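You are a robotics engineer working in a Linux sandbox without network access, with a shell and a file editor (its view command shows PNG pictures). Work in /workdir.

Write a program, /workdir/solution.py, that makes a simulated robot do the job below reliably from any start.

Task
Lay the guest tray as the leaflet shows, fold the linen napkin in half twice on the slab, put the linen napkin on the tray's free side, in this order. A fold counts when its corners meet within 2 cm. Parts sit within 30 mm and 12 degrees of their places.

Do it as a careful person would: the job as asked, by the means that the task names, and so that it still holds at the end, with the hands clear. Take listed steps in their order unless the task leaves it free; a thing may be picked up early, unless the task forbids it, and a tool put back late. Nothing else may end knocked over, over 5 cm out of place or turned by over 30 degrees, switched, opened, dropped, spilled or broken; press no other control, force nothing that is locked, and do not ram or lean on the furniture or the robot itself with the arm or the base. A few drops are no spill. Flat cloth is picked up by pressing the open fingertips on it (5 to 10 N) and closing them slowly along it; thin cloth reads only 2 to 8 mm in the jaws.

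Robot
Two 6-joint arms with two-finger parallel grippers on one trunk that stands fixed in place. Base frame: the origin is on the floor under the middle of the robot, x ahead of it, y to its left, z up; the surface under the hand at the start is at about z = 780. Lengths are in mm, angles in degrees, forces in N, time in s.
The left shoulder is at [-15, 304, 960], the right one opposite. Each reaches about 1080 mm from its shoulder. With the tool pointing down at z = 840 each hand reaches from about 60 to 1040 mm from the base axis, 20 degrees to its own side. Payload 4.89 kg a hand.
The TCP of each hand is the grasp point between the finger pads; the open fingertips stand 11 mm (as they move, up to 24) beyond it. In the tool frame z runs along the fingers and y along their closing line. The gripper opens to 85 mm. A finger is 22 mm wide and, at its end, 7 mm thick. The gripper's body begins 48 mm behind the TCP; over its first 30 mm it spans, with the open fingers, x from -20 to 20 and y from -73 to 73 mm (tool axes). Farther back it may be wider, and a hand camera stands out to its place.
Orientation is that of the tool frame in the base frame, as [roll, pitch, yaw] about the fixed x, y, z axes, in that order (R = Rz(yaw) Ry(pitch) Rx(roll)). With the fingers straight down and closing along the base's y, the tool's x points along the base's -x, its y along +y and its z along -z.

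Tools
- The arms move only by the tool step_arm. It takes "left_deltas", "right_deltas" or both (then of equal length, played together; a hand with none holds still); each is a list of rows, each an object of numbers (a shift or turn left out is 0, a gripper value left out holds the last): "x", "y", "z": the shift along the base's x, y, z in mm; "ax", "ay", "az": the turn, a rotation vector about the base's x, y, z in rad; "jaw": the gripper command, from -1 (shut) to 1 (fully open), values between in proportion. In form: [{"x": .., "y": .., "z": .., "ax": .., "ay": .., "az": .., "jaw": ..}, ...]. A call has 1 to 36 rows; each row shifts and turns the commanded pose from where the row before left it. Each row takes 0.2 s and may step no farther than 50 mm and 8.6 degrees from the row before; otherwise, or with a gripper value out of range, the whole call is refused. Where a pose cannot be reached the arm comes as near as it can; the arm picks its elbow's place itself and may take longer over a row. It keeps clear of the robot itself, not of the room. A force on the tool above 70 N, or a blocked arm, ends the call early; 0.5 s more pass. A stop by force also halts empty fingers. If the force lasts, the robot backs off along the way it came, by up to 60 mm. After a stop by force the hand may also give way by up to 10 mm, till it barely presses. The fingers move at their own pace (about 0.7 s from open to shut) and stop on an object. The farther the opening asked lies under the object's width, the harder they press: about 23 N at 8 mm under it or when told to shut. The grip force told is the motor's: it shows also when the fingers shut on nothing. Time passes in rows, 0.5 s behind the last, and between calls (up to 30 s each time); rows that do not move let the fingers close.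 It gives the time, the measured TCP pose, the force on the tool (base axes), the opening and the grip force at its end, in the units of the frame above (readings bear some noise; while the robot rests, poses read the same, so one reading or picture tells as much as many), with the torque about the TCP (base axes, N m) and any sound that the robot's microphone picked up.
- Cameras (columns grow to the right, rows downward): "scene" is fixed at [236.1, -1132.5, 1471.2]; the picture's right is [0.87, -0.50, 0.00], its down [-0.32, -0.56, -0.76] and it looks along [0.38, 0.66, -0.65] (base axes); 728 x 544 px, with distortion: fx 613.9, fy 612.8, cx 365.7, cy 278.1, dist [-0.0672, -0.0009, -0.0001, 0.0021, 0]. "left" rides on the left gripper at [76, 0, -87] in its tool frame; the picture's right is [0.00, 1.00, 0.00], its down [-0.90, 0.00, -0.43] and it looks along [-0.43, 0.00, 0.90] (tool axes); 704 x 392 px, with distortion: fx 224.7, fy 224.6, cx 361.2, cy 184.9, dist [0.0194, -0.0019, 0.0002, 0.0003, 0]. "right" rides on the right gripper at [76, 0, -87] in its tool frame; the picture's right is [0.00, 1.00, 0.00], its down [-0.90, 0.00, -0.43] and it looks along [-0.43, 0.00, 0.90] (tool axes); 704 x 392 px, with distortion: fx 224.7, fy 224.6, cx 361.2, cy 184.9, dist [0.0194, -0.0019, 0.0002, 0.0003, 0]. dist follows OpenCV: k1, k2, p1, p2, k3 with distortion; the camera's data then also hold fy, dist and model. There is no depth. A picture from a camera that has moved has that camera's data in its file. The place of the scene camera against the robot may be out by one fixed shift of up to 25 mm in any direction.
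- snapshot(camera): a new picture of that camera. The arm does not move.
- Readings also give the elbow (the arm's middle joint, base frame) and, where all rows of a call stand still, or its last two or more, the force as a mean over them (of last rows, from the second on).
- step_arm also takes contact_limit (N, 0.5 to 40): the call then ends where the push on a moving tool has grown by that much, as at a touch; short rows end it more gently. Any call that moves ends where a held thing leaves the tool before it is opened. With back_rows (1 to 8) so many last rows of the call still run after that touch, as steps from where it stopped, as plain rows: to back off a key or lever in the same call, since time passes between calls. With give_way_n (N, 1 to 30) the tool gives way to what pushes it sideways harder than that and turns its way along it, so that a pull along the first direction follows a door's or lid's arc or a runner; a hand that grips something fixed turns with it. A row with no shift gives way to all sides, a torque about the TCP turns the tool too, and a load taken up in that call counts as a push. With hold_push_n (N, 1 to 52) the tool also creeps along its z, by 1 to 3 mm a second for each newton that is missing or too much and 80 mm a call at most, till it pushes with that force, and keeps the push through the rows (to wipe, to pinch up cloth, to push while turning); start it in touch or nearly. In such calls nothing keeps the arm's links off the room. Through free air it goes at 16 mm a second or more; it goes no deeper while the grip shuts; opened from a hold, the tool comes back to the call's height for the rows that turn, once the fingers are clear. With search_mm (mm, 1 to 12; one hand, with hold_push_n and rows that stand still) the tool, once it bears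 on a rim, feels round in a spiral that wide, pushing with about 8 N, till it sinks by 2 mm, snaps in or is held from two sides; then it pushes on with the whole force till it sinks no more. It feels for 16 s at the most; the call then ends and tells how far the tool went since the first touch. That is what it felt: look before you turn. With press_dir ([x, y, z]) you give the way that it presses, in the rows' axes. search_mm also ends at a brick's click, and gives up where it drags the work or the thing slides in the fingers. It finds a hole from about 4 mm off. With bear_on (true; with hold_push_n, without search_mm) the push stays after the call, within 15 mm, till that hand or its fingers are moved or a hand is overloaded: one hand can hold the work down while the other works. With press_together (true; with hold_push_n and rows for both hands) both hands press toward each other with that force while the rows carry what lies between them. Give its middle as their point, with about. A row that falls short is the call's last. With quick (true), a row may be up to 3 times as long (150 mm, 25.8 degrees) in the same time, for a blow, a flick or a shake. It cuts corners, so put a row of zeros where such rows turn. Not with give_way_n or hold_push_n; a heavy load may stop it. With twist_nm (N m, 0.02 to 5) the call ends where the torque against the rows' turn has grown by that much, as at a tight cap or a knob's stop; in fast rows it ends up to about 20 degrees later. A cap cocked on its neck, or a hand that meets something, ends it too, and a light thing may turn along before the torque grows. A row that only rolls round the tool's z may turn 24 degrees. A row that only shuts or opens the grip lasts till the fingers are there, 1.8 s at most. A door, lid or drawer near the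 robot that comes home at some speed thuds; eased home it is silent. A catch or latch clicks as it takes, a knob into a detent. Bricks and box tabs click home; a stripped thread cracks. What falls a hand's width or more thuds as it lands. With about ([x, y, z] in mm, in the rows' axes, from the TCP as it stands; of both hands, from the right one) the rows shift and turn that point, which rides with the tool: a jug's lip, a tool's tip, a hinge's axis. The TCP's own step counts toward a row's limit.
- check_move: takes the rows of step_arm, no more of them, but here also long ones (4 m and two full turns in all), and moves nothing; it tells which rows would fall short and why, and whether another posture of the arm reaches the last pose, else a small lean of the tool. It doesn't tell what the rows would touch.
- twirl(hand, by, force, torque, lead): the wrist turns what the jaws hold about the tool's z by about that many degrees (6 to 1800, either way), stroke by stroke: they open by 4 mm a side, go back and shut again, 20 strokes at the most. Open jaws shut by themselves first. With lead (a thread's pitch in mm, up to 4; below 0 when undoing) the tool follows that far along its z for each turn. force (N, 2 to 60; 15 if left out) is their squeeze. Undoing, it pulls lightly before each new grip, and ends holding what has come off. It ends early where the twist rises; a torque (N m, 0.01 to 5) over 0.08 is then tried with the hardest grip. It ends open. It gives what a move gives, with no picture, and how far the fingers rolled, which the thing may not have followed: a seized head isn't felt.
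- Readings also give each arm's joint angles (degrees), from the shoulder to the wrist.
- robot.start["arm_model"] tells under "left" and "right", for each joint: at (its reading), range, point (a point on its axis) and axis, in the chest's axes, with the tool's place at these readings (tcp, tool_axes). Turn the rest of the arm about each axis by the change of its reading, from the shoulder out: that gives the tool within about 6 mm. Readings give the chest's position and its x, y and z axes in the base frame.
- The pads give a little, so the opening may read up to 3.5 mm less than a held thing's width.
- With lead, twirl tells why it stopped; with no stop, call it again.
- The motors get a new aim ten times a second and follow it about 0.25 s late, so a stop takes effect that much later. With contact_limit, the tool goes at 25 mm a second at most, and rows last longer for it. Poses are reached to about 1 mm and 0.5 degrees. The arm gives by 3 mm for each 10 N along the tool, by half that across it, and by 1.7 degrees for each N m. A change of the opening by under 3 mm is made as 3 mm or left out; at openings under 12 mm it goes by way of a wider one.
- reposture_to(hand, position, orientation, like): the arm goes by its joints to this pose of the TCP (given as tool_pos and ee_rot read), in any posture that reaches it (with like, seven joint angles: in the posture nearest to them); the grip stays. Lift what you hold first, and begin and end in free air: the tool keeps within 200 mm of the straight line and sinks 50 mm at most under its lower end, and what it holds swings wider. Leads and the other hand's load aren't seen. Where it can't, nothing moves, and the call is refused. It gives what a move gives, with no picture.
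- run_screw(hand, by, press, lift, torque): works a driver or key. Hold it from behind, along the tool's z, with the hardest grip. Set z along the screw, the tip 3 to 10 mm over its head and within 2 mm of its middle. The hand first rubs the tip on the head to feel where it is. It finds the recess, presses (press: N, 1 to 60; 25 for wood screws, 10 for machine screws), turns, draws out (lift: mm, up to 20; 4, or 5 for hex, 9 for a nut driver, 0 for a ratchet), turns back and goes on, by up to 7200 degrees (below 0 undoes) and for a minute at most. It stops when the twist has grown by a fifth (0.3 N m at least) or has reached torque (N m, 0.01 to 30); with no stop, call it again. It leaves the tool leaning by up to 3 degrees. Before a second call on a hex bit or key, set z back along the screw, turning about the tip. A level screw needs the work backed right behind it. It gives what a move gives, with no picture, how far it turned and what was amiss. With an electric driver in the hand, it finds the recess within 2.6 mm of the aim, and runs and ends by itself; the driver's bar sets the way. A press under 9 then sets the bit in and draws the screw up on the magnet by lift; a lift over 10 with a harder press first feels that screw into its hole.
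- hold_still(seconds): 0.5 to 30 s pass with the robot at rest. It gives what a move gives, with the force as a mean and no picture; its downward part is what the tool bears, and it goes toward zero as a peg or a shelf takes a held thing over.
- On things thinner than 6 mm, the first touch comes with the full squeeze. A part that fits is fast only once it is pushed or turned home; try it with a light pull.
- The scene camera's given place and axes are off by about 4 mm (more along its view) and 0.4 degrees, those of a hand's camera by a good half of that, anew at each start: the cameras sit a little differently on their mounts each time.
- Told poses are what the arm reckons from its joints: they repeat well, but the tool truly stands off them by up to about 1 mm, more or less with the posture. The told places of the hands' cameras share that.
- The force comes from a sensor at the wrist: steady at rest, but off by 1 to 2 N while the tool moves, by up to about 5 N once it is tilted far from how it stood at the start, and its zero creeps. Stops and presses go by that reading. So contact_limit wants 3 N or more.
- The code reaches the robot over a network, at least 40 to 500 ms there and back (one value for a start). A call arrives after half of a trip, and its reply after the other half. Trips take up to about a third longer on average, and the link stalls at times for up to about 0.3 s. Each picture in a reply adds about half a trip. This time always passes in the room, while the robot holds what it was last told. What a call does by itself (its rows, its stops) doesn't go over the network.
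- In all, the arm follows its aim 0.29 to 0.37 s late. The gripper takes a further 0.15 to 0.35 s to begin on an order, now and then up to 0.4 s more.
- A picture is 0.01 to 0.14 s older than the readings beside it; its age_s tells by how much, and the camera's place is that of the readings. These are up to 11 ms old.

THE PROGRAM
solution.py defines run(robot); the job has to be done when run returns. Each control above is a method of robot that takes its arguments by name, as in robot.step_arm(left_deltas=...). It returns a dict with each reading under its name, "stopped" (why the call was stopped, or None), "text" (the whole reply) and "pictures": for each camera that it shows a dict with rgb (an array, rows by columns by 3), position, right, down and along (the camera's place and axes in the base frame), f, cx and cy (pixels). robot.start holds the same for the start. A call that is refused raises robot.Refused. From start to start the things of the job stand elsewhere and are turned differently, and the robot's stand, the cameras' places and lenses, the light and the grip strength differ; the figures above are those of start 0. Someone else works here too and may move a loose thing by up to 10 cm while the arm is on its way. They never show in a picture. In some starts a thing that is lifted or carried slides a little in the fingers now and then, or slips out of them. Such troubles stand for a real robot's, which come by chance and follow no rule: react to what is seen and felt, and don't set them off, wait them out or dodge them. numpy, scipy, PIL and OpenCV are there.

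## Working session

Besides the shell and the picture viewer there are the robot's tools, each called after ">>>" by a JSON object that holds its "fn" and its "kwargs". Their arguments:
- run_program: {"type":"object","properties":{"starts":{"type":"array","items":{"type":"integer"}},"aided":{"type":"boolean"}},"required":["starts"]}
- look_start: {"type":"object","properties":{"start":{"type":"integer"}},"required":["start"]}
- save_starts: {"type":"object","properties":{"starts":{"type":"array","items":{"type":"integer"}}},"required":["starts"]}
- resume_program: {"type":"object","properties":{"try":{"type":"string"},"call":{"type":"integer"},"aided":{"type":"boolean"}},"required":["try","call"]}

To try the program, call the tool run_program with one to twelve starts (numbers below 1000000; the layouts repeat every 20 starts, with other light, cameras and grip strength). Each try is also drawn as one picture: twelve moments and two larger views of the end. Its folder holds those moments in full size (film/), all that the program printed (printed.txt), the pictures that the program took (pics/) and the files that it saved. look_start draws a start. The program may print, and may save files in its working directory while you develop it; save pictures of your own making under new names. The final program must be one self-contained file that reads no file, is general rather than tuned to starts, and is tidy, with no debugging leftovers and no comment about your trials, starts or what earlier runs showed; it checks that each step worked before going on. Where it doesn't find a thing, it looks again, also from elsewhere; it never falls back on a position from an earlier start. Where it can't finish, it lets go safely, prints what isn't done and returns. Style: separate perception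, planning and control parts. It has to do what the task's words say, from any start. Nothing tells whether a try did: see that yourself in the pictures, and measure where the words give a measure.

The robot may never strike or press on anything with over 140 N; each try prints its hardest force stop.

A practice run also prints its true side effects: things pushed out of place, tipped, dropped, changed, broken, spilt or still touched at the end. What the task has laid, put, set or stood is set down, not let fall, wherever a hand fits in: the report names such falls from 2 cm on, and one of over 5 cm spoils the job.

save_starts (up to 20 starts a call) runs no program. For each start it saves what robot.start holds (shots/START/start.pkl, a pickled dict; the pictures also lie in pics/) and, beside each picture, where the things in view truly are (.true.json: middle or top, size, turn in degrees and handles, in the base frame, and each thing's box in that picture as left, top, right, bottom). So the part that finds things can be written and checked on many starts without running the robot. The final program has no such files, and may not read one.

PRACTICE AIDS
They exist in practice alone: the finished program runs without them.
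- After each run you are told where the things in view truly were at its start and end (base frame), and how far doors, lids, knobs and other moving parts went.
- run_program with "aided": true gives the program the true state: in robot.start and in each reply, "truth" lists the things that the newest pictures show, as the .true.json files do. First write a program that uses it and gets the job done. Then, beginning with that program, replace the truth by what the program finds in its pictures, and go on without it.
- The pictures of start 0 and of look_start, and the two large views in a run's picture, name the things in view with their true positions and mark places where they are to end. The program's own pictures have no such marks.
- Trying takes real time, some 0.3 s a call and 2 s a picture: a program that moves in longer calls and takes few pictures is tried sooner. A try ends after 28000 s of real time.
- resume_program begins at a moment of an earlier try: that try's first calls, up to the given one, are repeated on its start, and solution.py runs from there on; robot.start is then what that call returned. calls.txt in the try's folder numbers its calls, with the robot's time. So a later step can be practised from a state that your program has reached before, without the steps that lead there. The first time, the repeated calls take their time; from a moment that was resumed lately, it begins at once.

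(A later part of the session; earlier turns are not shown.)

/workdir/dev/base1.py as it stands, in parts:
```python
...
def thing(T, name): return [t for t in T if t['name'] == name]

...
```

View /workdir/tmp/a.png

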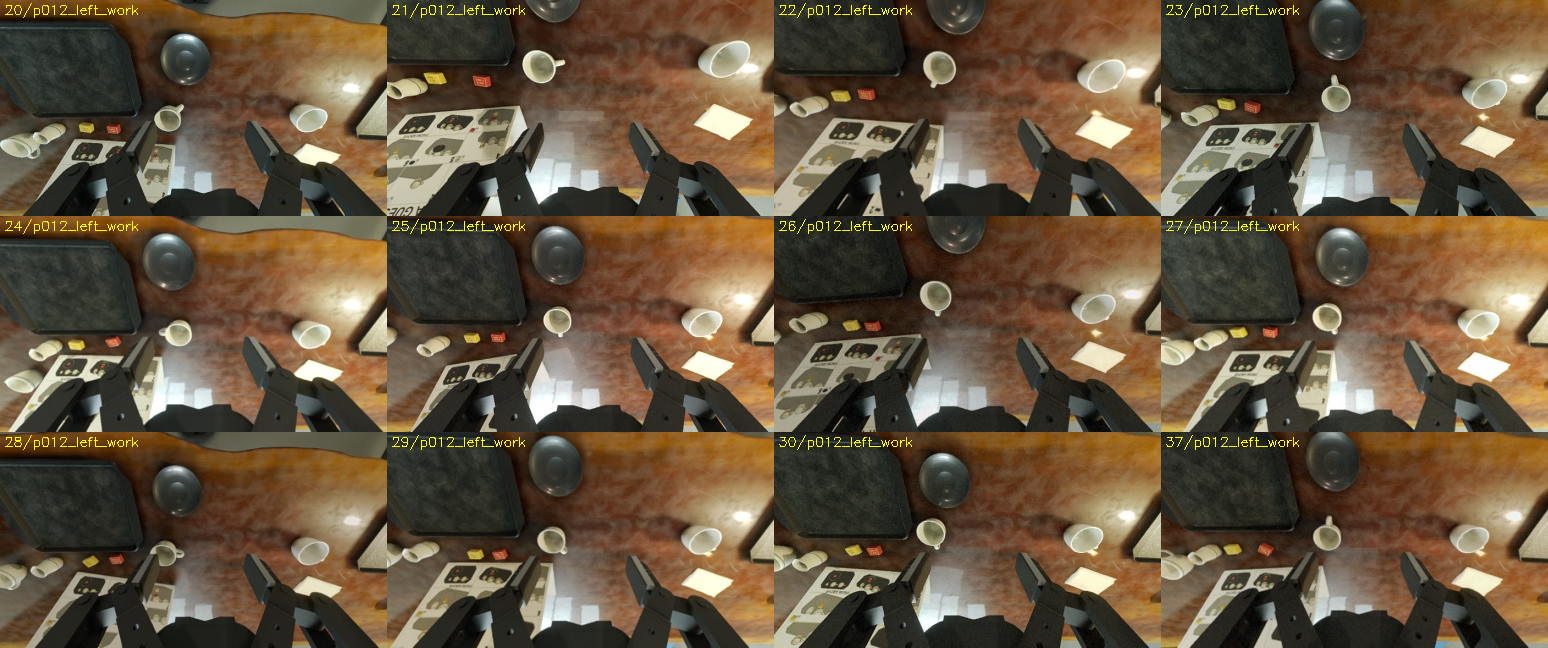

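```bash
mkdir -p /workdir/src; cd /workdir; cat > src/a_common.py <<'E'
"""Lay the guest tray, fold the linen napkin twice on the slab and put it on the tray.

Lengths are in mm, angles in degrees, places in the robot's base frame. A hand pose is
[x, y, z, yaw, lean_x, lean_y]: the tool points down, is turned by yaw, and its fingers then
lean toward (lean_x, lean_y) by the length of that vector.
"""
from dataclasses import dataclass, replace
from itertools import product

import cv2
import numpy as np
from scipy.spatial.transform import Rotation

SLAB = 780.0
UP = np.array([0.0, 0.0, 1.0])
HANDS = ("left", "right")


class Failure(Exception):
    """A step of the job cannot be done."""


# ---------------------------------------------------------------- geometry

def wrap(angle, period=360):
    return (angle + period / 2) % period - period / 2


def towards(angle):
    return np.stack([np.cos(np.radians(angle)), np.sin(np.radians(angle))], -1)


def bearing(vector):
    return np.degrees(np.arctan2(vector[1], vector[0]))


def length(vector):
    return np.linalg.norm(vector, axis=-1)


def at_height(xy, z):
    xy = np.asarray(xy, float)[..., :2]
    return np.concatenate([xy, np.broadcast_to(z, xy.shape[:-1])[..., None]], -1)


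def pose(xy, z, yaw=0.0, lean=(0.0, 0.0)):
    return np.array([xy[0], xy[1], z, yaw, lean[0], lean[1]], float)


def tool_axes(p):
    """The tool's x, y and z axes as columns."""
    c, s = towards(p[3])
    upright = np.array([[-c, -s, 0.0], [-s, c, 0.0], [0.0, 0.0, -1.0]])
    return cv2.Rodrigues(np.radians([p[5], -p[4], 0.0]))[0] @ upright


def shifted(p, shift):
    return p + np.r_[shift, 0.0, 0.0, 0.0]


def raised(p, rise):
    return shifted(p, rise * UP)


def at_level(p, z):
    return raised(p, z - p[2])


def drawn_back(p, distance):
    return shifted(p, -distance * tool_axes(p)[:, 2])


def finger_reach(opening):
    """How far the fingertips stand beyond the TCP."""
    return np.sqrt(57.5 ** 2 - (opening / 2 - 5.5) ** 2) - 33


def tip_pose(xy, z, yaw, lean=(0.0, 0.0), opening=0.0):
    """The pose that has the fingertips at the given point."""
    return drawn_back(pose(xy, z, yaw, lean), finger_reach(opening))


@dataclass
class Thing:
    """An object as seen. Its turn points along its handle, its spout or its long side."""
    kind: str
    xy: np.ndarray
    turn: float = 0.0
    foot: float = SLAB
    score: float = 1.0

    def point(self, u, v):
        return self.xy + u * towards(self.turn) + v * towards(self.turn + 90)

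    def local(self, xy):
        return (xy - self.xy) @ np.stack([towards(self.turn), towards(self.turn + 90)], -1)


E
cat > src/b_perception.py <<'E'
# ---------------------------------------------------------------- perception

BRIGHT, RED, BLUE, SEEN = range(4)


class View:
    """A hand camera's picture as log brightness, redness and blueness, without the gripper."""

    def __init__(self, picture, hand_pose, opening):
        self.picture = picture
        self.position = np.array(picture["position"], np.float32)
        self.axes = np.array([picture["right"], picture["down"], picture["along"]], np.float32).T
        r, g, b = cv2.split(np.log(cv2.GaussianBlur(picture["rgb"].astype(np.float32), (0, 0), 0.8) + 5))
        seen = np.ones_like(g)
        tip, half = finger_reach(opening), opening / 2
        finger = [(12, half - 1, tip + 2), (12, half + 10, tip + 2), (12, half - 1, tip - 40),
                  (21, half + 32, tip - 42), (21, 74, -70), (21, half, -60)]
        parts = [[(sx * x, sy * y, z) for x, y, z in finger for sx in (-1, 1)] for sy in (-1, 1)]
        for part in parts + [list(product((-24, 24), (-40, 40), (-46, -70)))]:
            corners = self.pixels(hand_pose[:3] + np.array(part) @ tool_axes(hand_pose).T)
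            cv2.fillConvexPoly(seen, cv2.convexHull(corners.astype(np.int32)), 0)
        self.channels = cv2.merge([g, r - g, b - g, cv2.erode(seen, np.ones((7, 7)))])

    def pixels(self, points):
        p = self.picture
        x, y, depth = np.moveaxis((points.astype(np.float32) - self.position) @ self.axes, -1, 0)
        x, y = (np.where(depth > 1, np.clip(a / np.maximum(depth, 1), -2.5, 2.5), 2.5) for a in (x, y))
        k1, k2, p1, p2, k3 = map(float, p["dist"])
        r2 = x * x + y * y
        scale = 1 + r2 * (k1 + r2 * (k2 + r2 * k3))
        column = p["f"] * (x * scale + 2 * p1 * x * y + p2 * (r2 + 2 * x * x)) + p["cx"]
        row = p["fy"] * (y * scale + p1 * (r2 + 2 * y * y) + 2 * p2 * x * y) + p["cy"]
        return np.stack([column, row], -1).astype(np.float32)

    def colours(self, points):
        """The channels where a (rows, columns, 3) array of points shows."""
        return cv2.remap(self.channels, self.pixels(points), None, cv2.INTER_LINEAR)


def ramp(value, low, high):
    return np.clip((value - low) / (high - low), 0, 1)


def is_white(c):
    return ramp(c[..., BRIGHT], 3.8, 4.4) * ramp(c[..., RED], 0.3, 0.15) * ramp(c[..., RED], -0.14, -0.06)


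def is_grey(c):
    return ramp(c[..., RED], 0.4, 0.15)


def is_red(c):
    return ramp(c[..., RED], 0.3, 0.55) * ramp(c[..., BRIGHT] + c[..., RED], 4.2, 4.7)


def is_yellow(c):
    return ramp(c[..., BLUE], -0.45, -0.75) * ramp(c[..., RED], 0.45, 0.3) * ramp(c[..., BRIGHT], 4.0, 4.5)


@dataclass
class Outline:
    """Edge points of an object in its own frame, and how its edge looks."""
    points: np.ndarray
    normals: np.ndarray
    contrast: tuple
    likeness: object
    turns: tuple = (0,)
    side: float = 0.0
    blur: float = 5.0


def closed_edge(corners, count):
    """Evenly spaced points and outward normals of an anticlockwise polygon in space."""
    corners = np.array(list(corners) + [corners[0]], float)
    along = np.r_[0, np.cumsum(length(np.diff(corners, axis=0)))]
    marks = (np.arange(count) + 0.5) * along[-1] / count
    points = np.stack([np.interp(marks, along, corners[:, i]) for i in range(3)], -1)
    run = np.diff(corners, axis=0)[np.searchsorted(along, marks) - 1]
    normals = np.cross(run, np.cross(corners[:-1], corners[1:]).sum(0))
    return points, normals / length(normals)[:, None]


def round_edge(radius, z, count=40):
    return closed_edge(at_height(np.asarray(radius)[..., None] * towards(np.arange(72) * 5.0), z), count)


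def mirrored_edge(quarter, z, count):
    half = list(quarter) + [(-u, v) for u, v in quarter[::-1]]
    return closed_edge(at_height(half + [(-u, -v) for u, v in half], z), count)


def jug_edges():
    """The outside of the creamer's rim, and its inside along the spout."""
    spout = 8.0 * np.clip(1 - abs(wrap(np.arange(72) * 5.0)) / 45, 0, 1) ** 1.5
    outer, out = round_edge(23.5 + spout, 65, 32)
    inner, into = round_edge(18.5 + 0.9 * spout, 65, 40)
    front = inner[:, 0] > 0
    return np.vstack([outer, inner[front]]), np.vstack([out, -into[front]])


CAKE_EDGE = mirrored_edge([(20, 15), (18, 17)], 21, 36)
OUTLINES = {
    "tray": Outline(*mirrored_edge([(216, 95), (186, 135), (170, 151.5)], 22, 80), (-0.8, -4, 0), is_grey,
                    turns=range(-120, -59, 4), blur=14),
    "leaflet": Outline(*closed_edge([(-210, 0, 0), (210, 0, 0), (210, 141, 265), (-210, 141, 265)], 60),
                       (1.5, -2, 0), is_white, turns=range(-120, -59, 4), blur=12),
    "cup": Outline(*round_edge(45.0, 63), (1.5, -1, 0), is_white, blur=6),
    "creamer": Outline(*jug_edges(), (1.5, 0, 0), is_white, turns=range(0, 360, 30), blur=2.5),
    "saucer": Outline(*round_edge(75.0, 20), (0, -5, 0), is_grey, blur=8),
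    "tea cake": Outline(*CAKE_EDGE, (0.8, 0, -1.6), is_yellow, turns=range(-180, 0, 15), side=19),
    "rice cake": Outline(*CAKE_EDGE, (0.9, 2.6, 0), is_red, turns=range(-180, 0, 15), side=19),
}


def outline_scores(views, outline, places, foot, offset):
    """How well the views show the outline at each place (x, y, turn), from -1 to 1."""
    c, s = towards(places[:, 2]).T
    spin = np.stack([c, s, 0 * c, -s, c, 0 * c, 0 * c, 0 * c, 1 + 0 * c], -1).reshape(-1, 3, 3)
    points, normals = outline.points @ spin + at_height(places, foot)[:, None], outline.normals @ spin
    total, seen = 0.0, 0.0
    for view in views:
        facing = ((view.position - points) * normals).sum(-1) > 0
        edge = points - outline.side * facing[..., None] * UP
        inner, outer = view.colours(edge - offset * normals), view.colours(edge + offset * normals)
        valid = inner[..., SEEN] * outer[..., SEEN] > 0.99
        step = np.tanh((inner - outer)[..., :3] @ np.float32(outline.contrast))
        total = total + (np.minimum(step, step * outline.likeness(inner)) * valid).sum(1)
        seen = seen + valid.sum(1)
    return total / np.maximum(seen, 0.7 * len(outline.points))


def grid(*axes):
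    return np.stack(np.meshgrid(*axes, indexing="ij"), -1).reshape(-1, len(axes))


def refine(views, thing, offset=None):
    """The thing moved to where its outline fits best nearby."""
    outline = OUTLINES[thing.kind]
    place, size = np.r_[thing.xy, thing.turn], length(outline.points[:, :2]).max()
    offset, ticks = offset or outline.blur, np.arange(-2, 3)
    for _ in range(5):
        step = 0.6 * offset
        turns = ticks * np.degrees(step / size) if len(outline.turns) > 1 else [0]
        places = place + grid(ticks * step, ticks * step, turns)
        scores = outline_scores(views, outline, places, thing.foot, max(offset, 2.2))
        place, offset = places[scores.argmax()], offset * 0.55
    return replace(thing, xy=place[:2], turn=place[2], score=scores.max())


def find(views, kind, middle, extent, foot=SLAB):
    """Places within the extent round the middle where the views show such a thing, best first."""
    outline = OUTLINES[kind]
    xy = middle + grid(*(np.arange(-e, e + 1, outline.blur) for e in np.broadcast_to(extent, 2)))
    probes = at_height(xy[:, None] + outline.points[::4, :2] * 0.8, foot + outline.points[::4, 2])
    likely = sum(np.concatenate([outline.likeness(view.colours(part)).mean(1) > 0.3
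                                 for part in np.array_split(probes, len(xy) // 20000 + 1)]) for view in views)
    places = np.array([(*p, turn) for p in xy[likely > 0] for turn in outline.turns])
    if not len(places):
        return []
    scores = np.concatenate([outline_scores(views, outline, part, foot, outline.blur)
                             for part in np.array_split(places, len(places) // 8000 + 1)])
    found = []
    while len(found) < 4 and scores.max() > 0.15:
        best = places[scores.argmax()]
        found.append(refine(views, Thing(kind, best[:2], best[2], foot)))
        scores[length(places[:, :2] - best[:2]) < length(outline.points[:, :2]).min() + 15] = -1
    return sorted(found, key=lambda thing: -thing.score)


def handle_turn(view, cup):
    """The direction of a cup's handle, and how clearly it shows."""
    turns = np.arange(0, 360, 1.5)
    out, across = towards(turns)[:, None], at_height(towards(turns + 90), 0.0)[:, None]
    radii, heights = np.array([[56, 60, 63, 66, 68], [52, 51, 48, 45, 42]])
    spine = at_height(cup.xy + out * radii[:, None], cup.foot + heights)
    middle = view.colours(spine)
    sides = [view.colours(spine + sign * width * across)[..., BRIGHT] for sign in (-1, 1) for width in (8, 11)]
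    scores = (is_white(middle) * middle[..., SEEN] * np.tanh(middle[..., BRIGHT] - sides).mean(0)).mean(1)
    near = wrap(turns - turns[scores.argmax()])
    weights = np.clip(scores - 0.7 * scores.max(), 1e-9, None) * (abs(near) < 15)
    return turns[scores.argmax()] + np.average(near, weights=weights), scores.max()


E
cat > dev/pt.py <<'E'
import pickle,glob,time,sys
exec(open('/workdir/src/a_common.py').read()+open('/workdir/src/b_perception.py').read())
np.set_printoptions(precision=1,suppress=True,linewidth=220)
NAME={'tray':'guest tray','cup':'teacup','creamer':'creamer','saucer':'tea saucer','tea cake':'wrapped tea cake','rice cake':'wrapped rice cake','leaflet':'leaflet'}
def load(f):
    p,T,r=pickle.load(open(f,'rb'))[:3]; h='left' if 'left_tool_pos' in r else 'right'
    R=Rotation.from_euler('xyz',r[h+'_ee_rot'],degrees=True).as_matrix(); z=R[:,2]
    lean=np.degrees(np.arccos(np.clip(-z[2],-1,1)))*z[:2]/max(length(z[:2]),1e-9)
    yaw=-bearing((tool_axes(pose((0,0),0,0,lean)).T@R)[:,0])
    return View(p,np.r_[r[h+'_tool_pos'],yaw,lean],r[h+'_width']),T
def truth(T,kind):
    out=[]
    for t in T:
        if t['name']!=NAME[kind]: continue
        c=np.array(t['centre'][:2]); y=t['yaw']
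        if kind=='cup': c=c-13.5*towards(y)
        if kind=='creamer': y-=90
        if kind=='leaflet': c=c-96*towards(y+90)
        out.append(Thing(kind,c,y,t['foot_top_z'][0]))
    return out
def err(f,ts):
    if not ts: return f'{f.xy} ? s{f.score:.2f}'
    t=min(ts,key=lambda t:length(t.xy-f.xy)); a=wrap(f.turn-t.turn,360 if f.kind in('cup','creamer') else 180)
    return f'({f.xy[0]-t.xy[0]:.0f},{f.xy[1]-t.xy[1]:.0f}|{a:.0f})s{f.score:.2f}'
E
cat > tmp/t.py <<'E'
exec(open('dev/pt.py').read())
for d in sorted(glob.glob('runs/040_start*')):
    L=[load(f) for f in sorted(glob.glob(d+'/p*survey.pkl'))]; V=[l[0] for l in L]
    T=sum([pickle.load(open(f,'rb'))[1] for f in glob.glob(d+'/p0*.pkl')],[])
    t0=time.time(); s=d[-2:]
    tr=find(V,'tray',np.array([520,-300]),(250,280)); s+=' tray '+' '.join(err(f,truth(T,'tray')) for f in tr[:2])
    for k in ('leaflet','cup','creamer','saucer','tea cake','rice cake'):
        r=find(V,k,tr[0].point(0,130),(330,520)); n=2 if k=='cup' else 1
        s+=f' | {k} '+' '.join(err(f,truth(T,k)) for f in r[:n])+' '+(f'{r[n].score:.2f}' if len(r)>n else '')
    print(s,round(time.time()-t0,1))
E
python3 tmp/t.py
```

```text
20 tray (4,4|-0)s0.54 (4,-131|-1)s0.18 | leaflet (1,5|0)s0.61 0.61 | cup (0,5|-131)s0.67 (160,-121|-131)s0.26 0.19 | creamer (-60,478|-60)s0.27 0.27 | saucer (-0,1|5)s0.62 0.36 | tea cake (3,3|-0)s0.32 0.18 | rice cake (-2,4|1)s0.50  17.3
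21 tray (3,-1|-0)s0.58 (7,151|-2)s0.22 | leaflet (7,-68|-0)s0.58 0.58 | cup (2,-0|-100)s0.79 (1,1|-80)s0.66 0.28 | creamer (2,-0|-2)s0.54 0.29 | saucer (2,-1|-50)s0.77 0.25 | tea cake (1,0|-1)s0.54  | rice cake (2,0|0)s0.52 0.15 14.3
22 tray (-8,-2|-0)s0.53 (-7,151|0)s0.22 | leaflet (-2,-1|0)s0.45 0.45 | cup (-2,-1|29)s0.50 (-290,133|29)s0.34 0.33 | creamer (1,-3|-2)s0.41 0.28 | saucer (-7,-2|-86)s0.55 0.54 | tea cake (-5,-1|2)s0.32  | rice cake (-3,0|1)s0.32 0.10 13.6
23 tray (-3,0|-1)s0.52 (-3,143|0)s0.19 | leaflet (-1,4|-0)s0.55 0.55 | cup (-2,-1|175)s0.52 (-358,-27|175)s0.37 0.28 | creamer (-1,2|3)s0.33 0.27 | saucer (-5,1|-88)s0.41 0.27 | tea cake (-4,1|-1)s0.47  | rice cake (-2,4|1)s0.61  14.5
24 tray (1,-4|-0)s0.52 (2,-158|0)s0.20 | leaflet (-4,-6|0)s0.59 0.43 | cup (-2,-8|90)s0.60 (-42,21|98)s0.28 0.24 | creamer (-3,-4|1)s0.40 0.27 | saucer (0,-9|-76)s0.59 0.40 | tea cake (-3,-4|2)s0.43 0.16 | rice cake (-6,-7|4)s0.48 0.19 19.9
25 tray (-1,1|-1)s0.45 (-4,-148|-0)s0.20 | leaflet (-1,-1|0)s0.53 0.51 | cup (-1,2|-2)s0.80 (-5,-2|115)s0.44 0.25 | creamer (-1,2|3)s0.62 0.29 | saucer (-1,1|-66)s0.45 0.31 | tea cake (1,2|-3)s0.26  | rice cake (3,1|-0)s0.36 0.10 16.6
26 tray (-3,3|0)s0.53 (-6,158|-3)s0.18 | leaflet (3,11|1)s0.40 0.39 | cup (2,6|5)s0.74 (-299,49|5)s0.49 0.36 | creamer (3,3|12)s0.35 0.25 | saucer (-1,4|80)s0.64 0.33 | tea cake (2,3|-2)s0.37  | rice cake (4,4|0)s0.26 0.12 12.0
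27 tray (1,6|-0)s0.38 (8,228|-3)s0.14 | leaflet (-1,5|0)s0.61 0.42 | cup (-2,4|-16)s0.76 (-14,18|148)s0.42 0.22 | creamer (0,5|-1)s0.50 0.23 | saucer (-0,2|14)s0.54 0.23 | tea cake (-3,7|-3)s0.28  | rice cake (0,8|-3)s0.35  13.4
28 tray (1,3|0)s0.50 (4,210|-2)s0.17 | leaflet (2,2|0)s0.67 0.67 | cup (-0,5|-82)s0.54 (-243,-103|11)s0.30 0.29 | creamer (-0,1|1)s0.32 0.27 | saucer (-1,1|-28)s0.56 0.33 | tea cake (2,6|1)s0.38 0.18 | rice cake (-2,5|-1)s0.44 0.14 16.5
29 tray (2,-2|0)s0.52 (6,189|-1)s0.21 | leaflet (-0,-0|0)s0.52 0.51 | cup (-1,-2|-36)s0.61 (-2,1|172)s0.39 0.23 | creamer (1,1|-2)s0.44 0.25 | saucer (0,-5|-83)s0.66 0.25 | tea cake (2,2|2)s0.47 0.17 | rice cake (0,1|-2)s0.47 0.17 17.7
30 tray (1,-3|0)s0.53 (1,-163|1)s0.20 | leaflet (9,1|-0)s0.67 0.65 | cup (4,-1|-8)s0.45 (5,-0|163)s0.26 0.26 | creamer (7,3|2)s0.32 0.28 | saucer (2,-4|89)s0.50 0.22 | tea cake (5,-4|-4)s0.44  | rice cake (6,-1|-0)s0.46 0.18 16.6
37 tray (0,0|-0)s0.55 (4,194|-2)s0.20 | leaflet (1,-2|1)s0.55 0.55 | cup (-1,1|-172)s0.69 (0,2|169)s0.41 0.28 | creamer (1,0|2)s0.52 0.25 | saucer (-1,0|-4)s0.81 0.22 | tea cake (-1,2|1)s0.35  | rice cake (-0,2|0)s0.40 0.14 13.3
```

```bash
cd /workdir; python3 - <<'E'
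s=open('src/b_perception.py').read()
a=s.index('def outline_scores'); b=s.index('def handle_turn')
s=s[:a]+'''def outline_scores(views, outline, places, foot, offset):
    """How well the views show the outline at each place (x, y, turn), from -1 to 1."""
    c, s = towards(places[:, 2]).T
    spin = np.stack([c, s, 0 * c, -s, c, 0 * c, 0 * c, 0 * c, 1 + 0 * c], -1).reshape(-1, 3, 3)
    points, normals = outline.points @ spin + at_height(places, foot)[:, None], outline.normals @ spin
    best = np.zeros(points.shape[:2])
    weight = np.zeros(points.shape[:2])
    for view in views:
        sight = view.position - points
        reach = np.maximum(offset, 1.5 * length(sight) / view.picture["f"])[..., None] * normals
        edge = points - outline.side * ((sight * normals).sum(-1) > 0)[..., None] * UP
        inner, outer = view.colours(edge - reach), view.colours(edge + reach)
        step = np.tanh((inner - outer)[..., :3] @ np.float32(outline.contrast))
        upright = sight[..., 2] / length(sight) * (inner[..., SEEN] * outer[..., SEEN] > 0.99)
        best = np.where(upright > weight, np.minimum(step, step * outline.likeness(inner)), best)
        weight = np.maximum(weight, upright)
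    return best.sum(1) / np.maximum((weight > 0).sum(1), 0.75 * len(outline.points))


def grid(*axes):
    return np.stack(np.meshgrid(*axes, indexing="ij"), -1).reshape(-1, len(axes))


def refine(views, thing):
    """The thing moved to where its outline fits best nearby."""
    outline = OUTLINES[thing.kind]
    place, size = np.r_[thing.xy, thing.turn], length(outline.points[:, :2]).max()
    ticks = np.arange(-2, 3)
    for offset in outline.blur * 0.55 ** np.array([0, 0, 1, 2, 3, 4]):
        turns = ticks * np.degrees(0.8 * offset / size) if len(outline.turns) > 1 else [0]
        places = place + grid(ticks * 0.6 * offset, ticks * 0.6 * offset, turns)
        scores = outline_scores(views, outline, places, thing.foot, offset)
        place = places[scores.argmax()]
    return replace(thing, xy=place[:2], turn=place[2], score=scores.max())


def find(views, kind, middle, extent, foot=SLAB):
    """Places within the extent round the middle where the views show such a thing, best first."""
    outline = OUTLINES[kind]
    size = length(outline.points[:, :2]).min()
    xy = middle + grid(*(np.arange(-e, e + 1, outline.blur) for e in np.broadcast_to(extent, 2)))
    if size < 100:
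        probes = at_height(xy[:, None] + outline.points[::4, :2] * 0.85, foot + outline.points[::4, 2])
        parts = np.array_split(probes, len(xy) // 20000 + 1)
        xy = xy[np.any([np.concatenate([outline.likeness(view.colours(part)).mean(1) > 0.45 for part in parts])
                        for view in views], 0)]
    places = np.array([(*p, turn) for p in xy for turn in outline.turns])
    if not len(places):
        return []
    scores = np.concatenate([outline_scores(views, outline, part, foot, outline.blur)
                             for part in np.array_split(places, len(places) // 8000 + 1)])
    found = []
    while len(found) < 4 and scores.max() > 0.2:
        best = places[scores.argmax()]
        found.append(refine(views, Thing(kind, best[:2], best[2], foot)))
        scores[length(places[:, :2] - best[:2]) < size + 15] = -1
    return sorted(found, key=lambda thing: -thing.score)


'''+s[b:]
s=s.replace('turns=range(0, 360, 30), blur=2.5','turns=range(0, 360, 45), blur=3').replace('turns=range(-120, -59, 4), blur=14','turns=range(-114, -65, 6), blur=18').replace('turns=range(-120, -59, 4), blur=12','turns=range(-114, -65, 6), blur=18')
open('src/b_perception.py','w').write(s)
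E
python3 tmp/t.py
```

```text
20 tray (1,2|-2)s0.71 (-335,396|-13)s0.27 | leaflet (2,7|-0)s0.55 0.40 | cup (1,5|-131)s0.88 (-75,131|-13)s0.30 0.30 | creamer (-28,38|163)s0.33 0.31 | saucer (2,0|5)s0.96 0.45 | tea cake (4,3|-0)s0.60  | rice cake (-2,4|1)s0.61 0.17 11.2
21 tray (2,-1|-1)s0.77 (-0,-147|-0)s0.28 | leaflet (-9,118|1)s0.28 0.22 | cup (1,-1|-100)s0.95 (1,1|-80)s0.66 0.32 | creamer (0,-3|-121)s0.66 0.35 | saucer (2,-2|-50)s0.98 0.33 | tea cake (1,-1|1)s0.87  | rice cake (1,0|0)s0.86 0.27 7.5
22 tray (-7,-3|0)s0.72 (-7,-160|1)s0.30 | leaflet (-3,0|0)s0.54 0.42 | cup (-4,0|29)s0.85 (2,-6|34)s0.50 0.37 | creamer (-2,-1|1)s0.60 0.31 | saucer (-7,-1|-86)s0.86 0.53 | tea cake (-6,2|-1)s0.71  | rice cake (-4,3|0)s0.71  6.7
23 tray (-4,0|-1)s0.68 (8,183|-6)s0.21 | leaflet (-1,4|-0)s0.60 0.32 | cup (-3,0|175)s0.81 (-11,14|20)s0.54 0.46 | creamer (-2,3|1)s0.66 0.29 | saucer (-5,1|-88)s0.71 0.43 | tea cake (-3,3|1)s0.84  | rice cake (-2,5|-0)s0.82 0.20 8.2
24 tray (1,-4|0)s0.74 (-345,-273|4)s0.27 | leaflet (84,-45|3)s0.38 0.38 | cup (-4,-6|90)s0.93 (-163,174|98)s0.42 0.33 | creamer (-4,-4|0)s0.64 0.33 | saucer (-1,-8|-76)s0.96 0.51 | tea cake (-5,-5|-2)s0.69  | rice cake (-6,-8|0)s0.63 0.25 11.7
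25 tray (-3,1|-1)s0.58 (3,196|-1)s0.28 | leaflet (0,-3|1)s0.48 0.32 | cup (-2,2|-2)s0.92 (-7,-0|115)s0.59 0.37 | creamer (-1,3|2)s0.69 0.31 | saucer (-1,1|-66)s0.94 0.38 | tea cake (-4,2|-3)s0.61  | rice cake (-4,2|4)s0.60 0.22 8.2
26 tray (-3,2|-0)s0.73 (6,-123|1)s0.27 | leaflet (3,3|0)s0.46 0.35 | cup (2,6|5)s0.85 (-299,48|5)s0.55 0.49 | creamer (4,4|-1)s0.60 0.29 | saucer (-1,3|80)s0.69 0.39 | tea cake (1,7|-2)s0.74  | rice cake (4,7|6)s0.56 0.19 7.7
27 tray (3,6|1)s0.64 (5,223|-2)s0.26 | leaflet (0,-54|1)s0.37 0.37 | cup (-2,5|-16)s0.93 (-0,9|148)s0.52 0.33 | creamer (0,5|3)s0.66 0.28 | saucer (-1,3|14)s0.82 0.32 | tea cake (2,6|-1)s0.58  | rice cake (1,8|1)s0.56 0.20 8.8
28 tray (-2,1|0)s0.63 (-349,396|-12)s0.26 | leaflet (97,-51|3)s0.41 0.41 | cup (0,5|-82)s0.76 (-278,-44|11)s0.43 0.33 | creamer (-1,0|-0)s0.40 0.35 | saucer (-0,2|-28)s0.90 0.34 | tea cake (1,5|-9)s0.57  | rice cake (-1,4|-2)s0.58 0.21 11.2
29 tray (1,-3|-1)s0.76 (6,189|-1)s0.33 | leaflet (-1,0|1)s0.54 0.54 | cup (0,-1|-36)s0.91 (-1,1|172)s0.42 0.38 | creamer (1,1|-1)s0.64 0.30 | saucer (0,-5|-83)s0.94 0.34 | tea cake (-2,0|-2)s0.63  | rice cake (1,0|-0)s0.65 0.25 9.8
30 tray (2,-2|0)s0.72 (17,182|-5)s0.22 | leaflet (9,1|-0)s0.41 0.36 | cup (4,-1|-8)s0.80 (-241,-48|163)s0.41 0.40 | creamer (6,2|-1)s0.37 0.33 | saucer (1,-4|89)s0.92 0.35 | tea cake (5,-4|-1)s0.89  | rice cake (7,-1|0)s0.72 0.25 9.3
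37 tray (1,-0|-0)s0.78 (7,201|-3)s0.29 | leaflet (1,-0|1)s0.51 0.51 | cup (-1,1|-172)s0.94 (-0,1|169)s0.50 0.48 | creamer (-0,1|2)s0.65 0.28 | saucer (-1,-0|-4)s0.93 0.37 | tea cake (-2,2|-2)s0.67  | rice cake (-1,3|-0)s0.80 0.20 6.9
```

```bash
cd /workdir; cat > tmp/t.py <<'E'
exec(open('dev/pt.py').read())
for d in sorted(glob.glob('runs/040_start*')):
    s=d[-2:]; t0=time.time()
    TT=sum([pickle.load(open(f,'rb'))[1] for f in glob.glob(d+'/p0*.pkl')],[])
    for tag,k in (('tray','tray'),('leaflet','leaflet'),('tea_saucer','saucer'),('teacup','cup'),('wrapped_rice_cake','rice cake'),('wrapped_rice_cake','tea cake'),('creamer','creamer')):
        for f in sorted(glob.glob(d+f'/p*_{tag}.pkl')):
            v,T=load(f); ts=truth(TT,k); t=min(ts,key=lambda t:length(t.xy-v.position[:2]))
            r=find([v],k,t.xy+[13,-17],130)
            if not r: s+=f' |{k} none'; continue
            x=''
            if k=='cup': r[0].turn,q=handle_turn(v,r[0]); x=f'h{q:.2f}'
            s+=f' |{k[:4]} '+err(r[0],ts)+x+(f' {r[1].score:.2f}' if len(r)>1 else '')
    print(s,round(time.time()-t0,1))
for d in sorted(glob.glob('runs/006_start*')):
    s=d[-2:]
    for f in sorted(glob.glob(d+'/p*_pre_*.pkl')):
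        v,T=load(f); n=f.split('_pre_')[1][:-4].replace('_',' '); k=[a for a,b in NAME.items() if b==n][0]
        ts=truth(T,k); t=min(ts,key=lambda t:length(t.xy-v.position[:2]))
        r=refine([v],replace(t,xy=t.xy+[3,-3])); s+=f' |{k[:4]} '+err(r,ts)
    print(s)
    v,T=load(sorted(glob.glob(d+'/p*_tray.pkl'))[-1]); s='   on tray'
    for k in ('tray','cup','creamer','saucer','rice cake'):
        for t in truth(T,k):
            r=find([v],k,t.xy+[5,-7],30,t.foot); s+=f' |{k[:4]} '+(err(r[0],[t]) if r else 'none')
    print(s)
E
python3 tmp/t.py
```

```text
20 |tray (-1,3|1)s0.77 |leaf (-1,-0|1)s0.71 0.71 |sauc (-1,1|5)s0.90 |cup (-1,3|-1)s0.93h0.79 0.20 |cup (-1,3|-0)s0.94h0.75 0.14 |rice (-5,3|-0)s0.52 |tea  (0,3|0)s0.79 |crea (-1,3|1)s0.67 0.29 0.5
21 |tray (-0,1|-1)s0.74 |leaf (6,2|-0)s0.80 0.80 |sauc (3,1|-50)s0.84 0.15 |cup (2,2|-2)s0.92h0.67 |cup (2,1|-3)s0.91h0.68 0.19 |rice (-1,2|-0)s0.56 |tea  (3,2|-1)s0.82 |crea (2,1|3)s0.67 0.21 0.3
22 |tray (-3,-6|-1)s0.70 |leaf (-1,-6|1)s0.52 0.52 |sauc (4,-7|-86)s0.47 |cup (0,-3|1)s0.68h0.84 |cup (0,-3|2)s0.62h0.67 0.11 |rice (2,-2|0)s0.34 |tea  (2,-5|1)s0.63 |crea (1,-4|-7)s0.44 0.22 0.4
23 |tray (-4,-3|-0)s0.78 |leaf (-1,-3|0)s0.70 0.70 |sauc (-2,-2|-88)s0.72 |cup (-1,-2|-1)s0.81h0.94 0.13 |cup (-0,-2|1)s0.84h0.66 0.21 |rice (0,-2|1)s0.46 |tea  (1,-2|1)s0.76 |crea (-0,-1|4)s0.52 0.28 0.4
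24 |tray (7,-2|0)s0.70 |leaf (10,-2|0)s0.64 0.64 |sauc (6,-1|-76)s0.91 |cup (5,-1|3)s0.90h0.74 0.14 |cup (4,-0|3)s0.75h0.57 |rice (6,-0|0)s0.50 |tea  (7,2|-1)s0.80 |crea (5,-1|-0)s0.65 0.23 0.4
25 |tray (-2,-4|-1)s0.74 |leaf (0,-5|0)s0.70 0.70 |sauc (-1,-2|-66)s0.85 0.09 |cup (-2,-2|-1)s0.94h0.86 |cup (-2,-2|2)s0.88h0.66 0.10 |rice (-4,-1|-1)s0.48 |tea  (0,-2|-0)s0.70 |crea (-1,-2|-1)s0.68 0.24 0.3
26 |tray (-6,1|-1)s0.56 |leaf (-8,-1|1)s0.64 0.64 |sauc (-6,4|80)s0.45 |cup (-2,2|-1)s0.48h0.75 |cup (-2,1|-4)s0.43h0.61 0.19 |rice (-0,4|0)s0.49 |tea  (-5,-1|-0)s0.60 |crea (0,4|61)s0.37 0.20 0.3
27 |tray (-7,1|-1)s0.69 |leaf (-4,1|0)s0.66 0.65 |sauc (-4,0|14)s0.85 |cup (-4,2|-1)s0.92h0.84 |cup (-2,1|-1)s0.84h0.72 0.12 |rice (-5,3|1)s0.41 |tea  (-2,2|-1)s0.61 |crea (-1,1|0)s0.62 0.27 0.4
28 |tray (-3,-1|0)s0.74 |leaf (0,-2|1)s0.64 0.64 |sauc (-2,-0|-28)s0.70 |cup (-2,1|-2)s0.89h0.69 |cup (-1,-1|1)s0.87h0.74 0.11 |rice (-1,-0|-1)s0.40 |tea  (-1,-1|-4)s0.61 |crea (-1,-0|3)s0.55 0.27 0.5
29 |tray (2,-1|0)s0.75 |leaf (3,-3|1)s0.68 0.68 |sauc (2,-1|-83)s0.86 |cup (2,1|-1)s0.91h0.71 0.18 |cup (2,0|1)s0.87h0.92 0.08 |rice (3,1|0)s0.46 |tea  (3,1|0)s0.76 |crea (3,1|1)s0.64 0.27 0.5
30 |tray (0,0|0)s0.72 |leaf (3,-1|1)s0.52 0.51 |sauc (1,1|89)s0.52 |cup (3,2|-1)s0.87h0.84 0.09 |cup (3,1|0)s0.75h0.83 0.35 |rice (4,1|0)s0.58 |tea  (2,-1|-3)s0.69 |crea (1,1|0)s0.42 0.23 0.5
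37 |tray (-0,0|0)s0.73 |leaf (1,-1|1)s0.69 0.69 |sauc (-1,-0|-4)s0.84 |cup (-1,2|-0)s0.89h0.93 0.17 |cup (-1,1|-0)s0.84h0.91 |rice (0,1|-0)s0.57 |tea  (0,0|-0)s0.76 |crea (0,1|-0)s0.55 0.28 0.4
t1 |cup (-0,1|0)s0.61 |cup (-2,2|0)s0.64 |cup (3,-3|0)s0.57 |crea (3,-4|4)s0.46 |sauc (-3,3|0)s0.85 |tea  (-5,-1|1)s0.45 |rice (-6,-1|0)s0.42
   on tray |tray (-1,-4|3)s0.42 |cup (-2,-2|-88)s0.74 |cup (-1,-2|-90)s0.75 |crea (-0,-4|0)s0.65 |sauc none |rice (-3,-5|1)s0.60
t3 |cup (-1,-0|0)s0.87 |cup (-2,1|0)s0.87 |crea (-1,-0|-1)s0.58 |sauc (-1,1|0)s0.87 |tea  (-5,1|-1)s0.53 |rice (-1,1|-1)s0.59
   on tray |tray (-2,-0|1)s0.51 |cup (-3,2|-91)s0.89 |cup (-3,0|-90)s0.86 |crea (-1,2|1)s0.69 |sauc none |rice (-2,1|0)s0.66
t8 |cup (-0,1|0)s0.91 |cup (-0,-1|0)s0.87 |crea (0,2|-1)s0.02 |crea (1,0|2)s0.63 |crea (1,-1|1)s0.57 |sauc (-0,1|0)s0.84 |tea  (1,-1|0)s0.65 |rice (1,-0|-1)s0.51
   on tray |tray (4,-1|1)s0.55 |cup (0,-1|-90)s0.89 |cup (0,-2|-92)s0.87 |crea (1,-0|-4)s0.74 |sauc none |rice (1,-0|2)s0.65
```

```bash
cd /workdir; python3 - <<'E'
s=open('src/b_perception.py').read()
a=s.index('def outline_scores'); b=s.index('def find(')
s=s[:a]+'''def placed(outline, places, foot):
    """The outline's points and normals at each place (x, y, turn)."""
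    c, s = towards(places[:, 2]).T
    spin = np.stack([c, s, 0 * c, -s, c, 0 * c, 0 * c, 0 * c, 1 + 0 * c], -1).reshape(-1, 3, 3)
    return outline.points @ spin + at_height(places, foot)[:, None], outline.normals @ spin


def edge_steps(views, outline, points, normals, offset):
    """The contrast across each edge point in the steepest view that shows it, and if one does."""
    steps, steepest = np.zeros((2, *points.shape[:2]))
    for view in views:
        sight = view.position - points
        reach = np.maximum(offset, 1.5 * length(sight) / view.picture["f"])[..., None] * normals
        edge = points - outline.side * ((sight * normals).sum(-1) > 0)[..., None] * UP
        inner, outer = view.colours(edge - reach), view.colours(edge + reach)
        step = (inner - outer)[..., :3] @ np.float32(outline.contrast)
        likeness = np.maximum(outline.likeness(inner), outline.likeness(view.colours(edge - 2 * reach)))
        steep = sight[..., 2] / length(sight) * (inner[..., SEEN] * outer[..., SEEN] > 0.99)
        steps = np.where(steep > steepest, np.minimum(step, step * likeness), steps)
        steepest = np.maximum(steepest, steep)
    return steps, steepest > 0


def outline_scores(views, outline, places, foot, offset):
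    """How well the views show the outline at each place, from -1 to 1."""
    steps, seen = edge_steps(views, outline, *placed(outline, places, foot), offset)
    return np.tanh(steps).sum(1) / np.maximum(seen.sum(1), 0.75 * len(outline.points))


def grid(*axes):
    return np.stack(np.meshgrid(*axes, indexing="ij"), -1).reshape(-1, len(axes))


def refine(views, thing):
    """The thing moved to where its outline fits best nearby; its score is the share of edge found."""
    outline = OUTLINES[thing.kind]
    place, size = np.r_[thing.xy, thing.turn], length(outline.points[:, :2]).max()
    turning, ticks = len(outline.turns) > 1, np.arange(-2, 3)
    for offset in outline.blur * np.array([1, 1, 0.7, 0.45]):
        turns = ticks * np.degrees(0.8 * offset / size) if turning else [0]
        places = place + grid(ticks * 0.5 * offset, ticks * 0.5 * offset, turns)
        place = places[outline_scores(views, outline, places, thing.foot, offset).argmax()]
    pixel = min(length(view.position - at_height(place, thing.foot)) / view.picture["f"] for view in views)
    shifts = np.linspace(-1, 1, 21)[:, None] * np.clip(0.8 * outline.blur, 3 * pixel, 5 * pixel)
    for _ in range(3):
        points, normals = placed(outline, place[None], thing.foot)
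        steps, seen = edge_steps(views, outline, points + shifts[..., None] * normals, normals, 0.0)
        peaks = np.clip(steps - 0.6 * steps.max(0), 1e-9, None)
        misses, clear = (peaks * shifts).sum(0) / peaks.sum(0), ramp(steps.max(0), 0.1, 0.45)
        (u, v), (nx, ny) = (points[0, :, :2] - place[:2]).T, normals[0, :, :2].T
        effects = np.stack([nx, ny, turning * (u * ny - v * nx) / size, np.ones_like(nx)], -1)
        change = np.zeros(4)
        for _ in range(6):
            weights = clear / (1 + ((misses - effects @ change) / pixel) ** 2)
            change = np.linalg.solve((effects.T * weights) @ effects + np.diag([0.05, 0.05, 0.02, 1.0]),
                                     (effects.T * weights) @ misses)
        place = place + [change[0], change[1], np.degrees(change[2] / size)]
    score = weights.sum() / max(seen.all(0).sum(), 0.75 * len(weights))
    return replace(thing, xy=place[:2], turn=place[2], score=score)


'''+s[b:]
s=s.replace('turns=range(0, 360, 45), blur=3','turns=range(0, 360, 24), blur=3')
open('src/b_perception.py','w').write(s)
E
python3 tmp/t.py
```

```text
20 |tray (-2,3|-0)s0.98 |leaf (-1,1|0)s0.69 0.69 |sauc (-1,2|5)s0.88 |cup (-1,3|-1)s0.89h0.79 0.22 |cup (-1,3|-0)s0.97h0.75 0.20 |rice (0,2|2)s0.54 |tea  (1,3|1)s0.85 |crea (-0,3|1)s0.70 0.32 1.0
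21 |tray (0,1|-1)s0.97 |leaf (8,2|0)s0.85 0.85 |sauc (3,1|-50)s0.92 0.19 |cup (1,2|-2)s0.91h0.67 |cup (2,2|-3)s0.93h0.69 0.15 |rice (4,1|0)s0.50 |tea  (3,2|2)s0.92 |crea (3,1|1)s0.66 0.34 0.5
22 |tray (-3,-5|-1)s0.71 |leaf (5,-3|-0)s0.73 0.73 |sauc (1,-4|-86)s0.82 |cup (0,-4|1)s0.96h0.83 |cup (0,-3|2)s0.94h0.66 0.11 |rice (1,-1|-1)s0.56 |tea  (1,-6|5)s0.63 |crea (1,-3|-5)s0.53 0.30 0.8
23 |tray (-2,-3|-0)s0.99 |leaf (2,-2|-0)s0.75 0.75 |sauc (-1,-2|-88)s0.88 |cup (-1,-2|-1)s0.91h0.94 0.15 |cup (-0,-2|1)s0.95h0.66 0.17 |rice (-3,-3|3)s0.58 |tea  (0,-3|0)s0.91 |crea (-0,-2|9)s0.64 0.40 0.8
24 |tray (6,-2|-1)s0.75 |leaf (16,-1|-0)s0.79 0.79 |sauc (6,-1|-76)s0.91 |cup (5,-1|3)s0.89h0.75 0.14 |cup (3,0|4)s0.69h0.56 |rice (7,-2|-1)s0.62 |tea  (6,2|0)s0.89 |crea (5,-1|1)s0.62 0.39 0.9
25 |tray (-3,-4|-1)s0.92 |leaf (1,-4|0)s0.78 0.77 |sauc (-1,-2|-66)s0.90 0.18 |cup (-2,-2|-1)s0.94h0.86 |cup (-2,-3|2)s0.88h0.67 0.10 |rice (2,-1|0)s0.58 |tea  (-0,-2|3)s0.77 |crea (-0,-1|1)s0.65 0.26 0.6
26 |tray (-5,1|0)s0.78 |leaf (-5,1|-0)s0.74 0.74 |sauc (-2,1|80)s0.87 |cup (-2,1|-0)s0.96h0.75 |cup (-3,1|-4)s0.92h0.61 0.14 |rice (-2,3|0)s0.54 |tea  (-6,-0|-0)s0.60 |crea (-2,2|9)s0.44 0.25 0.6
27 |tray (-3,2|-0)s0.90 |leaf (-4,3|-0)s0.68 0.67 |sauc (-3,0|14)s0.84 |cup (-4,1|-1)s0.94h0.83 0.12 |cup (-2,1|-1)s0.88h0.72 0.14 |rice (1,1|1)s0.54 |tea  (-2,3|1)s0.87 |crea (-1,2|-5)s0.69 0.37 0.8
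28 |tray (-2,-1|0)s0.85 |leaf (2,-0|-0)s0.75 0.74 |sauc (-1,-0|-28)s0.88 0.19 |cup (-2,1|-2)s0.92h0.68 |cup (-1,-1|1)s0.95h0.73 0.13 |rice (0,-2|0)s0.62 |tea  (-3,-2|-4)s0.55 |crea (-1,-0|2)s0.60 0.29 1.0
29 |tray (0,-1|0)s0.94 |leaf (5,-1|0)s0.76 0.76 |sauc (2,-0|-83)s0.89 0.10 |cup (2,1|-1)s0.93h0.70 0.27 |cup (1,0|1)s0.87h0.92 0.04 |rice (3,0|1)s0.66 |tea  (3,1|1)s0.87 |crea (3,1|2)s0.66 0.31 0.9
30 |tray (1,1|0)s0.87 |leaf (12,1|-0)s0.82 0.82 |sauc (2,1|89)s0.85 |cup (2,2|-1)s0.93h0.85 0.17 |cup (2,1|0)s0.87h0.84 0.23 |rice (3,0|1)s0.58 |tea  (1,-1|-0)s0.70 |crea (3,1|0)s0.45 0.36 0.9
37 |tray (-1,1|0)s0.95 |leaf (5,0|0)s0.82 0.82 |sauc (-1,0|-4)s0.86 |cup (-1,1|-1)s0.91h0.92 0.18 |cup (-1,1|0)s0.88h0.90 |rice (-1,2|0)s0.59 |tea  (-0,0|0)s0.84 |crea (1,1|2)s0.59 0.30 0.7
t1 |cup (-1,1|0)s0.96 |cup (-2,1|0)s0.78 |cup (2,-2|0)s0.70 |crea (2,-2|0)s0.59 |sauc (-3,2|0)s0.70 |tea  (-1,-5|1)s0.52 |rice (3,-3|0)s0.53
   on tray |tray (-2,-4|0)s0.55 |cup (-2,-2|-88)s0.77 |cup (-1,-2|-90)s0.82 |crea (-2,-3|2)s0.79 |sauc none |rice (-4,-5|1)s0.81
t3 |cup (-2,-0|0)s0.84 |cup (-2,2|0)s0.69 |crea (-1,1|3)s0.58 |sauc (-1,1|0)s0.76 |tea  (2,-0|1)s0.54 |rice (-2,1|4)s0.47
   on tray |tray (-2,0|0)s0.59 |cup (-3,2|-91)s0.79 |cup (-2,0|-90)s0.84 |crea (-2,3|3)s0.74 |sauc none |rice (-3,1|1)s0.73
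t8 |cup (0,0|0)s0.81 |cup (0,-1|0)s0.68 |crea (2,13|3)s0.64 |crea (1,0|-6)s0.68 |crea (2,0|3)s0.61 |sauc (0,1|0)s0.69 |tea  (1,-1|-1)s0.77 |rice (3,-1|4)s0.39
   on tray |tray (1,-1|0)s0.57 |cup (-0,-1|-90)s0.79 |cup (1,-2|-92)s0.83 |crea (-0,1|1)s0.78 |sauc none |rice (-1,-1|1)s0.79
```

```bash
cd /workdir; sed -i 's/(0.9, 2.6, 0), is_red/(1.2, 1.8, 0), is_red/; s/side=19/side=17/g' src/b_perception.py; cat > tmp/t2.py <<'E'
exec(open('dev/pt.py').read())
ims=[]
for d in sorted(glob.glob('runs/006_start*')):
    for f in sorted(glob.glob(d+'/p*_right_saucer.pkl'))+sorted(glob.glob(d+'/p*_tray.pkl'))[-1:]:
        v,T=load(f); t=truth(T,'saucer')[0]; s=''
        for c in ((3,0,0),(0,0,8),(2,0,5),(2,-3,4)):
            OUTLINES['saucer']=Outline(*round_edge(75.0,20),c,is_grey,blur=5)
            r=find([v],'saucer',t.xy+[5,-7],30,t.foot); s+=f' |{c} '+(err(r[0],[t]) if r else 'none')
        print(s)
        g=np.arange(-110,110,.8); X=at_height(t.xy+np.stack(np.meshgrid(-g,-g,indexing='ij'),-1),803.)
        im=cv2.remap(v.picture['rgb'],v.pixels(X),None,cv2.INTER_CUBIC)[:,:,::-1]; ims.append((255*(im/255.)**.6).astype(np.uint8))
cv2.imwrite('tmp/a.png',np.hstack(ims))
E
python3 tmp/t2.py; python3 tmp/t.py | grep -o "rice.*|crea\|tea  ([^|]*|[^|]*|rice.*"
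```

```text
 |(3, 0, 0) (-2,-3|-51)s0.57 |(0, 0, 8) (-31,-17|-51)s0.27 |(2, 0, 5) (-1,-3|-51)s0.68 |(2, -3, 4) (-1,-3|-51)s0.64
 |(3, 0, 0) (-2,-4|-51)s0.87 |(0, 0, 8) (-13,-15|-51)s0.34 |(2, 0, 5) (-2,-4|-51)s0.85 |(2, -3, 4) (-2,-4|-51)s0.76
 |(3, 0, 0) (-1,1|-87)s0.69 |(0, 0, 8) (-26,-12|-87)s0.33 |(2, 0, 5) (-1,1|-87)s0.68 |(2, -3, 4) (-1,1|-87)s0.65
 |(3, 0, 0) (-1,1|-87)s0.82 |(0, 0, 8) (-12,-14|-87)s0.37 |(2, 0, 5) (-1,1|-87)s0.80 |(2, -3, 4) (-1,0|-87)s0.75
 |(3, 0, 0) (2,-1|-28)s0.65 |(0, 0, 8) (-21,-18|-28)s0.30 |(2, 0, 5) (2,-1|-28)s0.68 |(2, -3, 4) (2,-1|-28)s0.67
 |(3, 0, 0) (1,-0|-28)s0.91 |(0, 0, 8) (-12,-15|-28)s0.24 |(2, 0, 5) (1,-1|-28)s0.87 |(2, -3, 4) (1,-1|-28)s0.79
rice (-1,2|2)s0.62 |tea  (0,3|1)s0.85 |crea
rice (2,1|0)s0.65 |tea  (3,3|1)s0.94 |crea
rice (1,-2|-1)s0.70 |tea  (1,-5|5)s0.61 |crea
rice (-1,-1|2)s0.71 |tea  (-0,-2|-0)s0.91 |crea
rice (6,-1|-1)s0.57 |tea  (6,3|0)s0.86 |crea
rice (-2,-1|-1)s0.59 |tea  (-0,-2|3)s0.75 |crea
rice (-2,3|-1)s0.62 |tea  (-6,0|-0)s0.61 |crea
rice (-2,2|-1)s0.55 |tea  (-2,3|1)s0.84 |crea
rice (-0,-2|0)s0.61 |tea  (-5,-0|0)s0.61 |crea
rice (2,1|-0)s0.66 |tea  (3,1|1)s0.86 |crea
rice (2,1|-0)s0.77 |tea  (1,-1|-1)s0.67 |crea
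rice (-1,2|1)s0.87 |tea  (-0,1|0)s0.84 |crea
tea  (-2,-6|0)s0.64 |rice (-4,-1|-1)s0.62
tea  (1,0|1)s0.53 |rice (-2,2|1)s0.76
tea  (1,-1|-1)s0.83 |rice (0,-0|-2)s0.64
```

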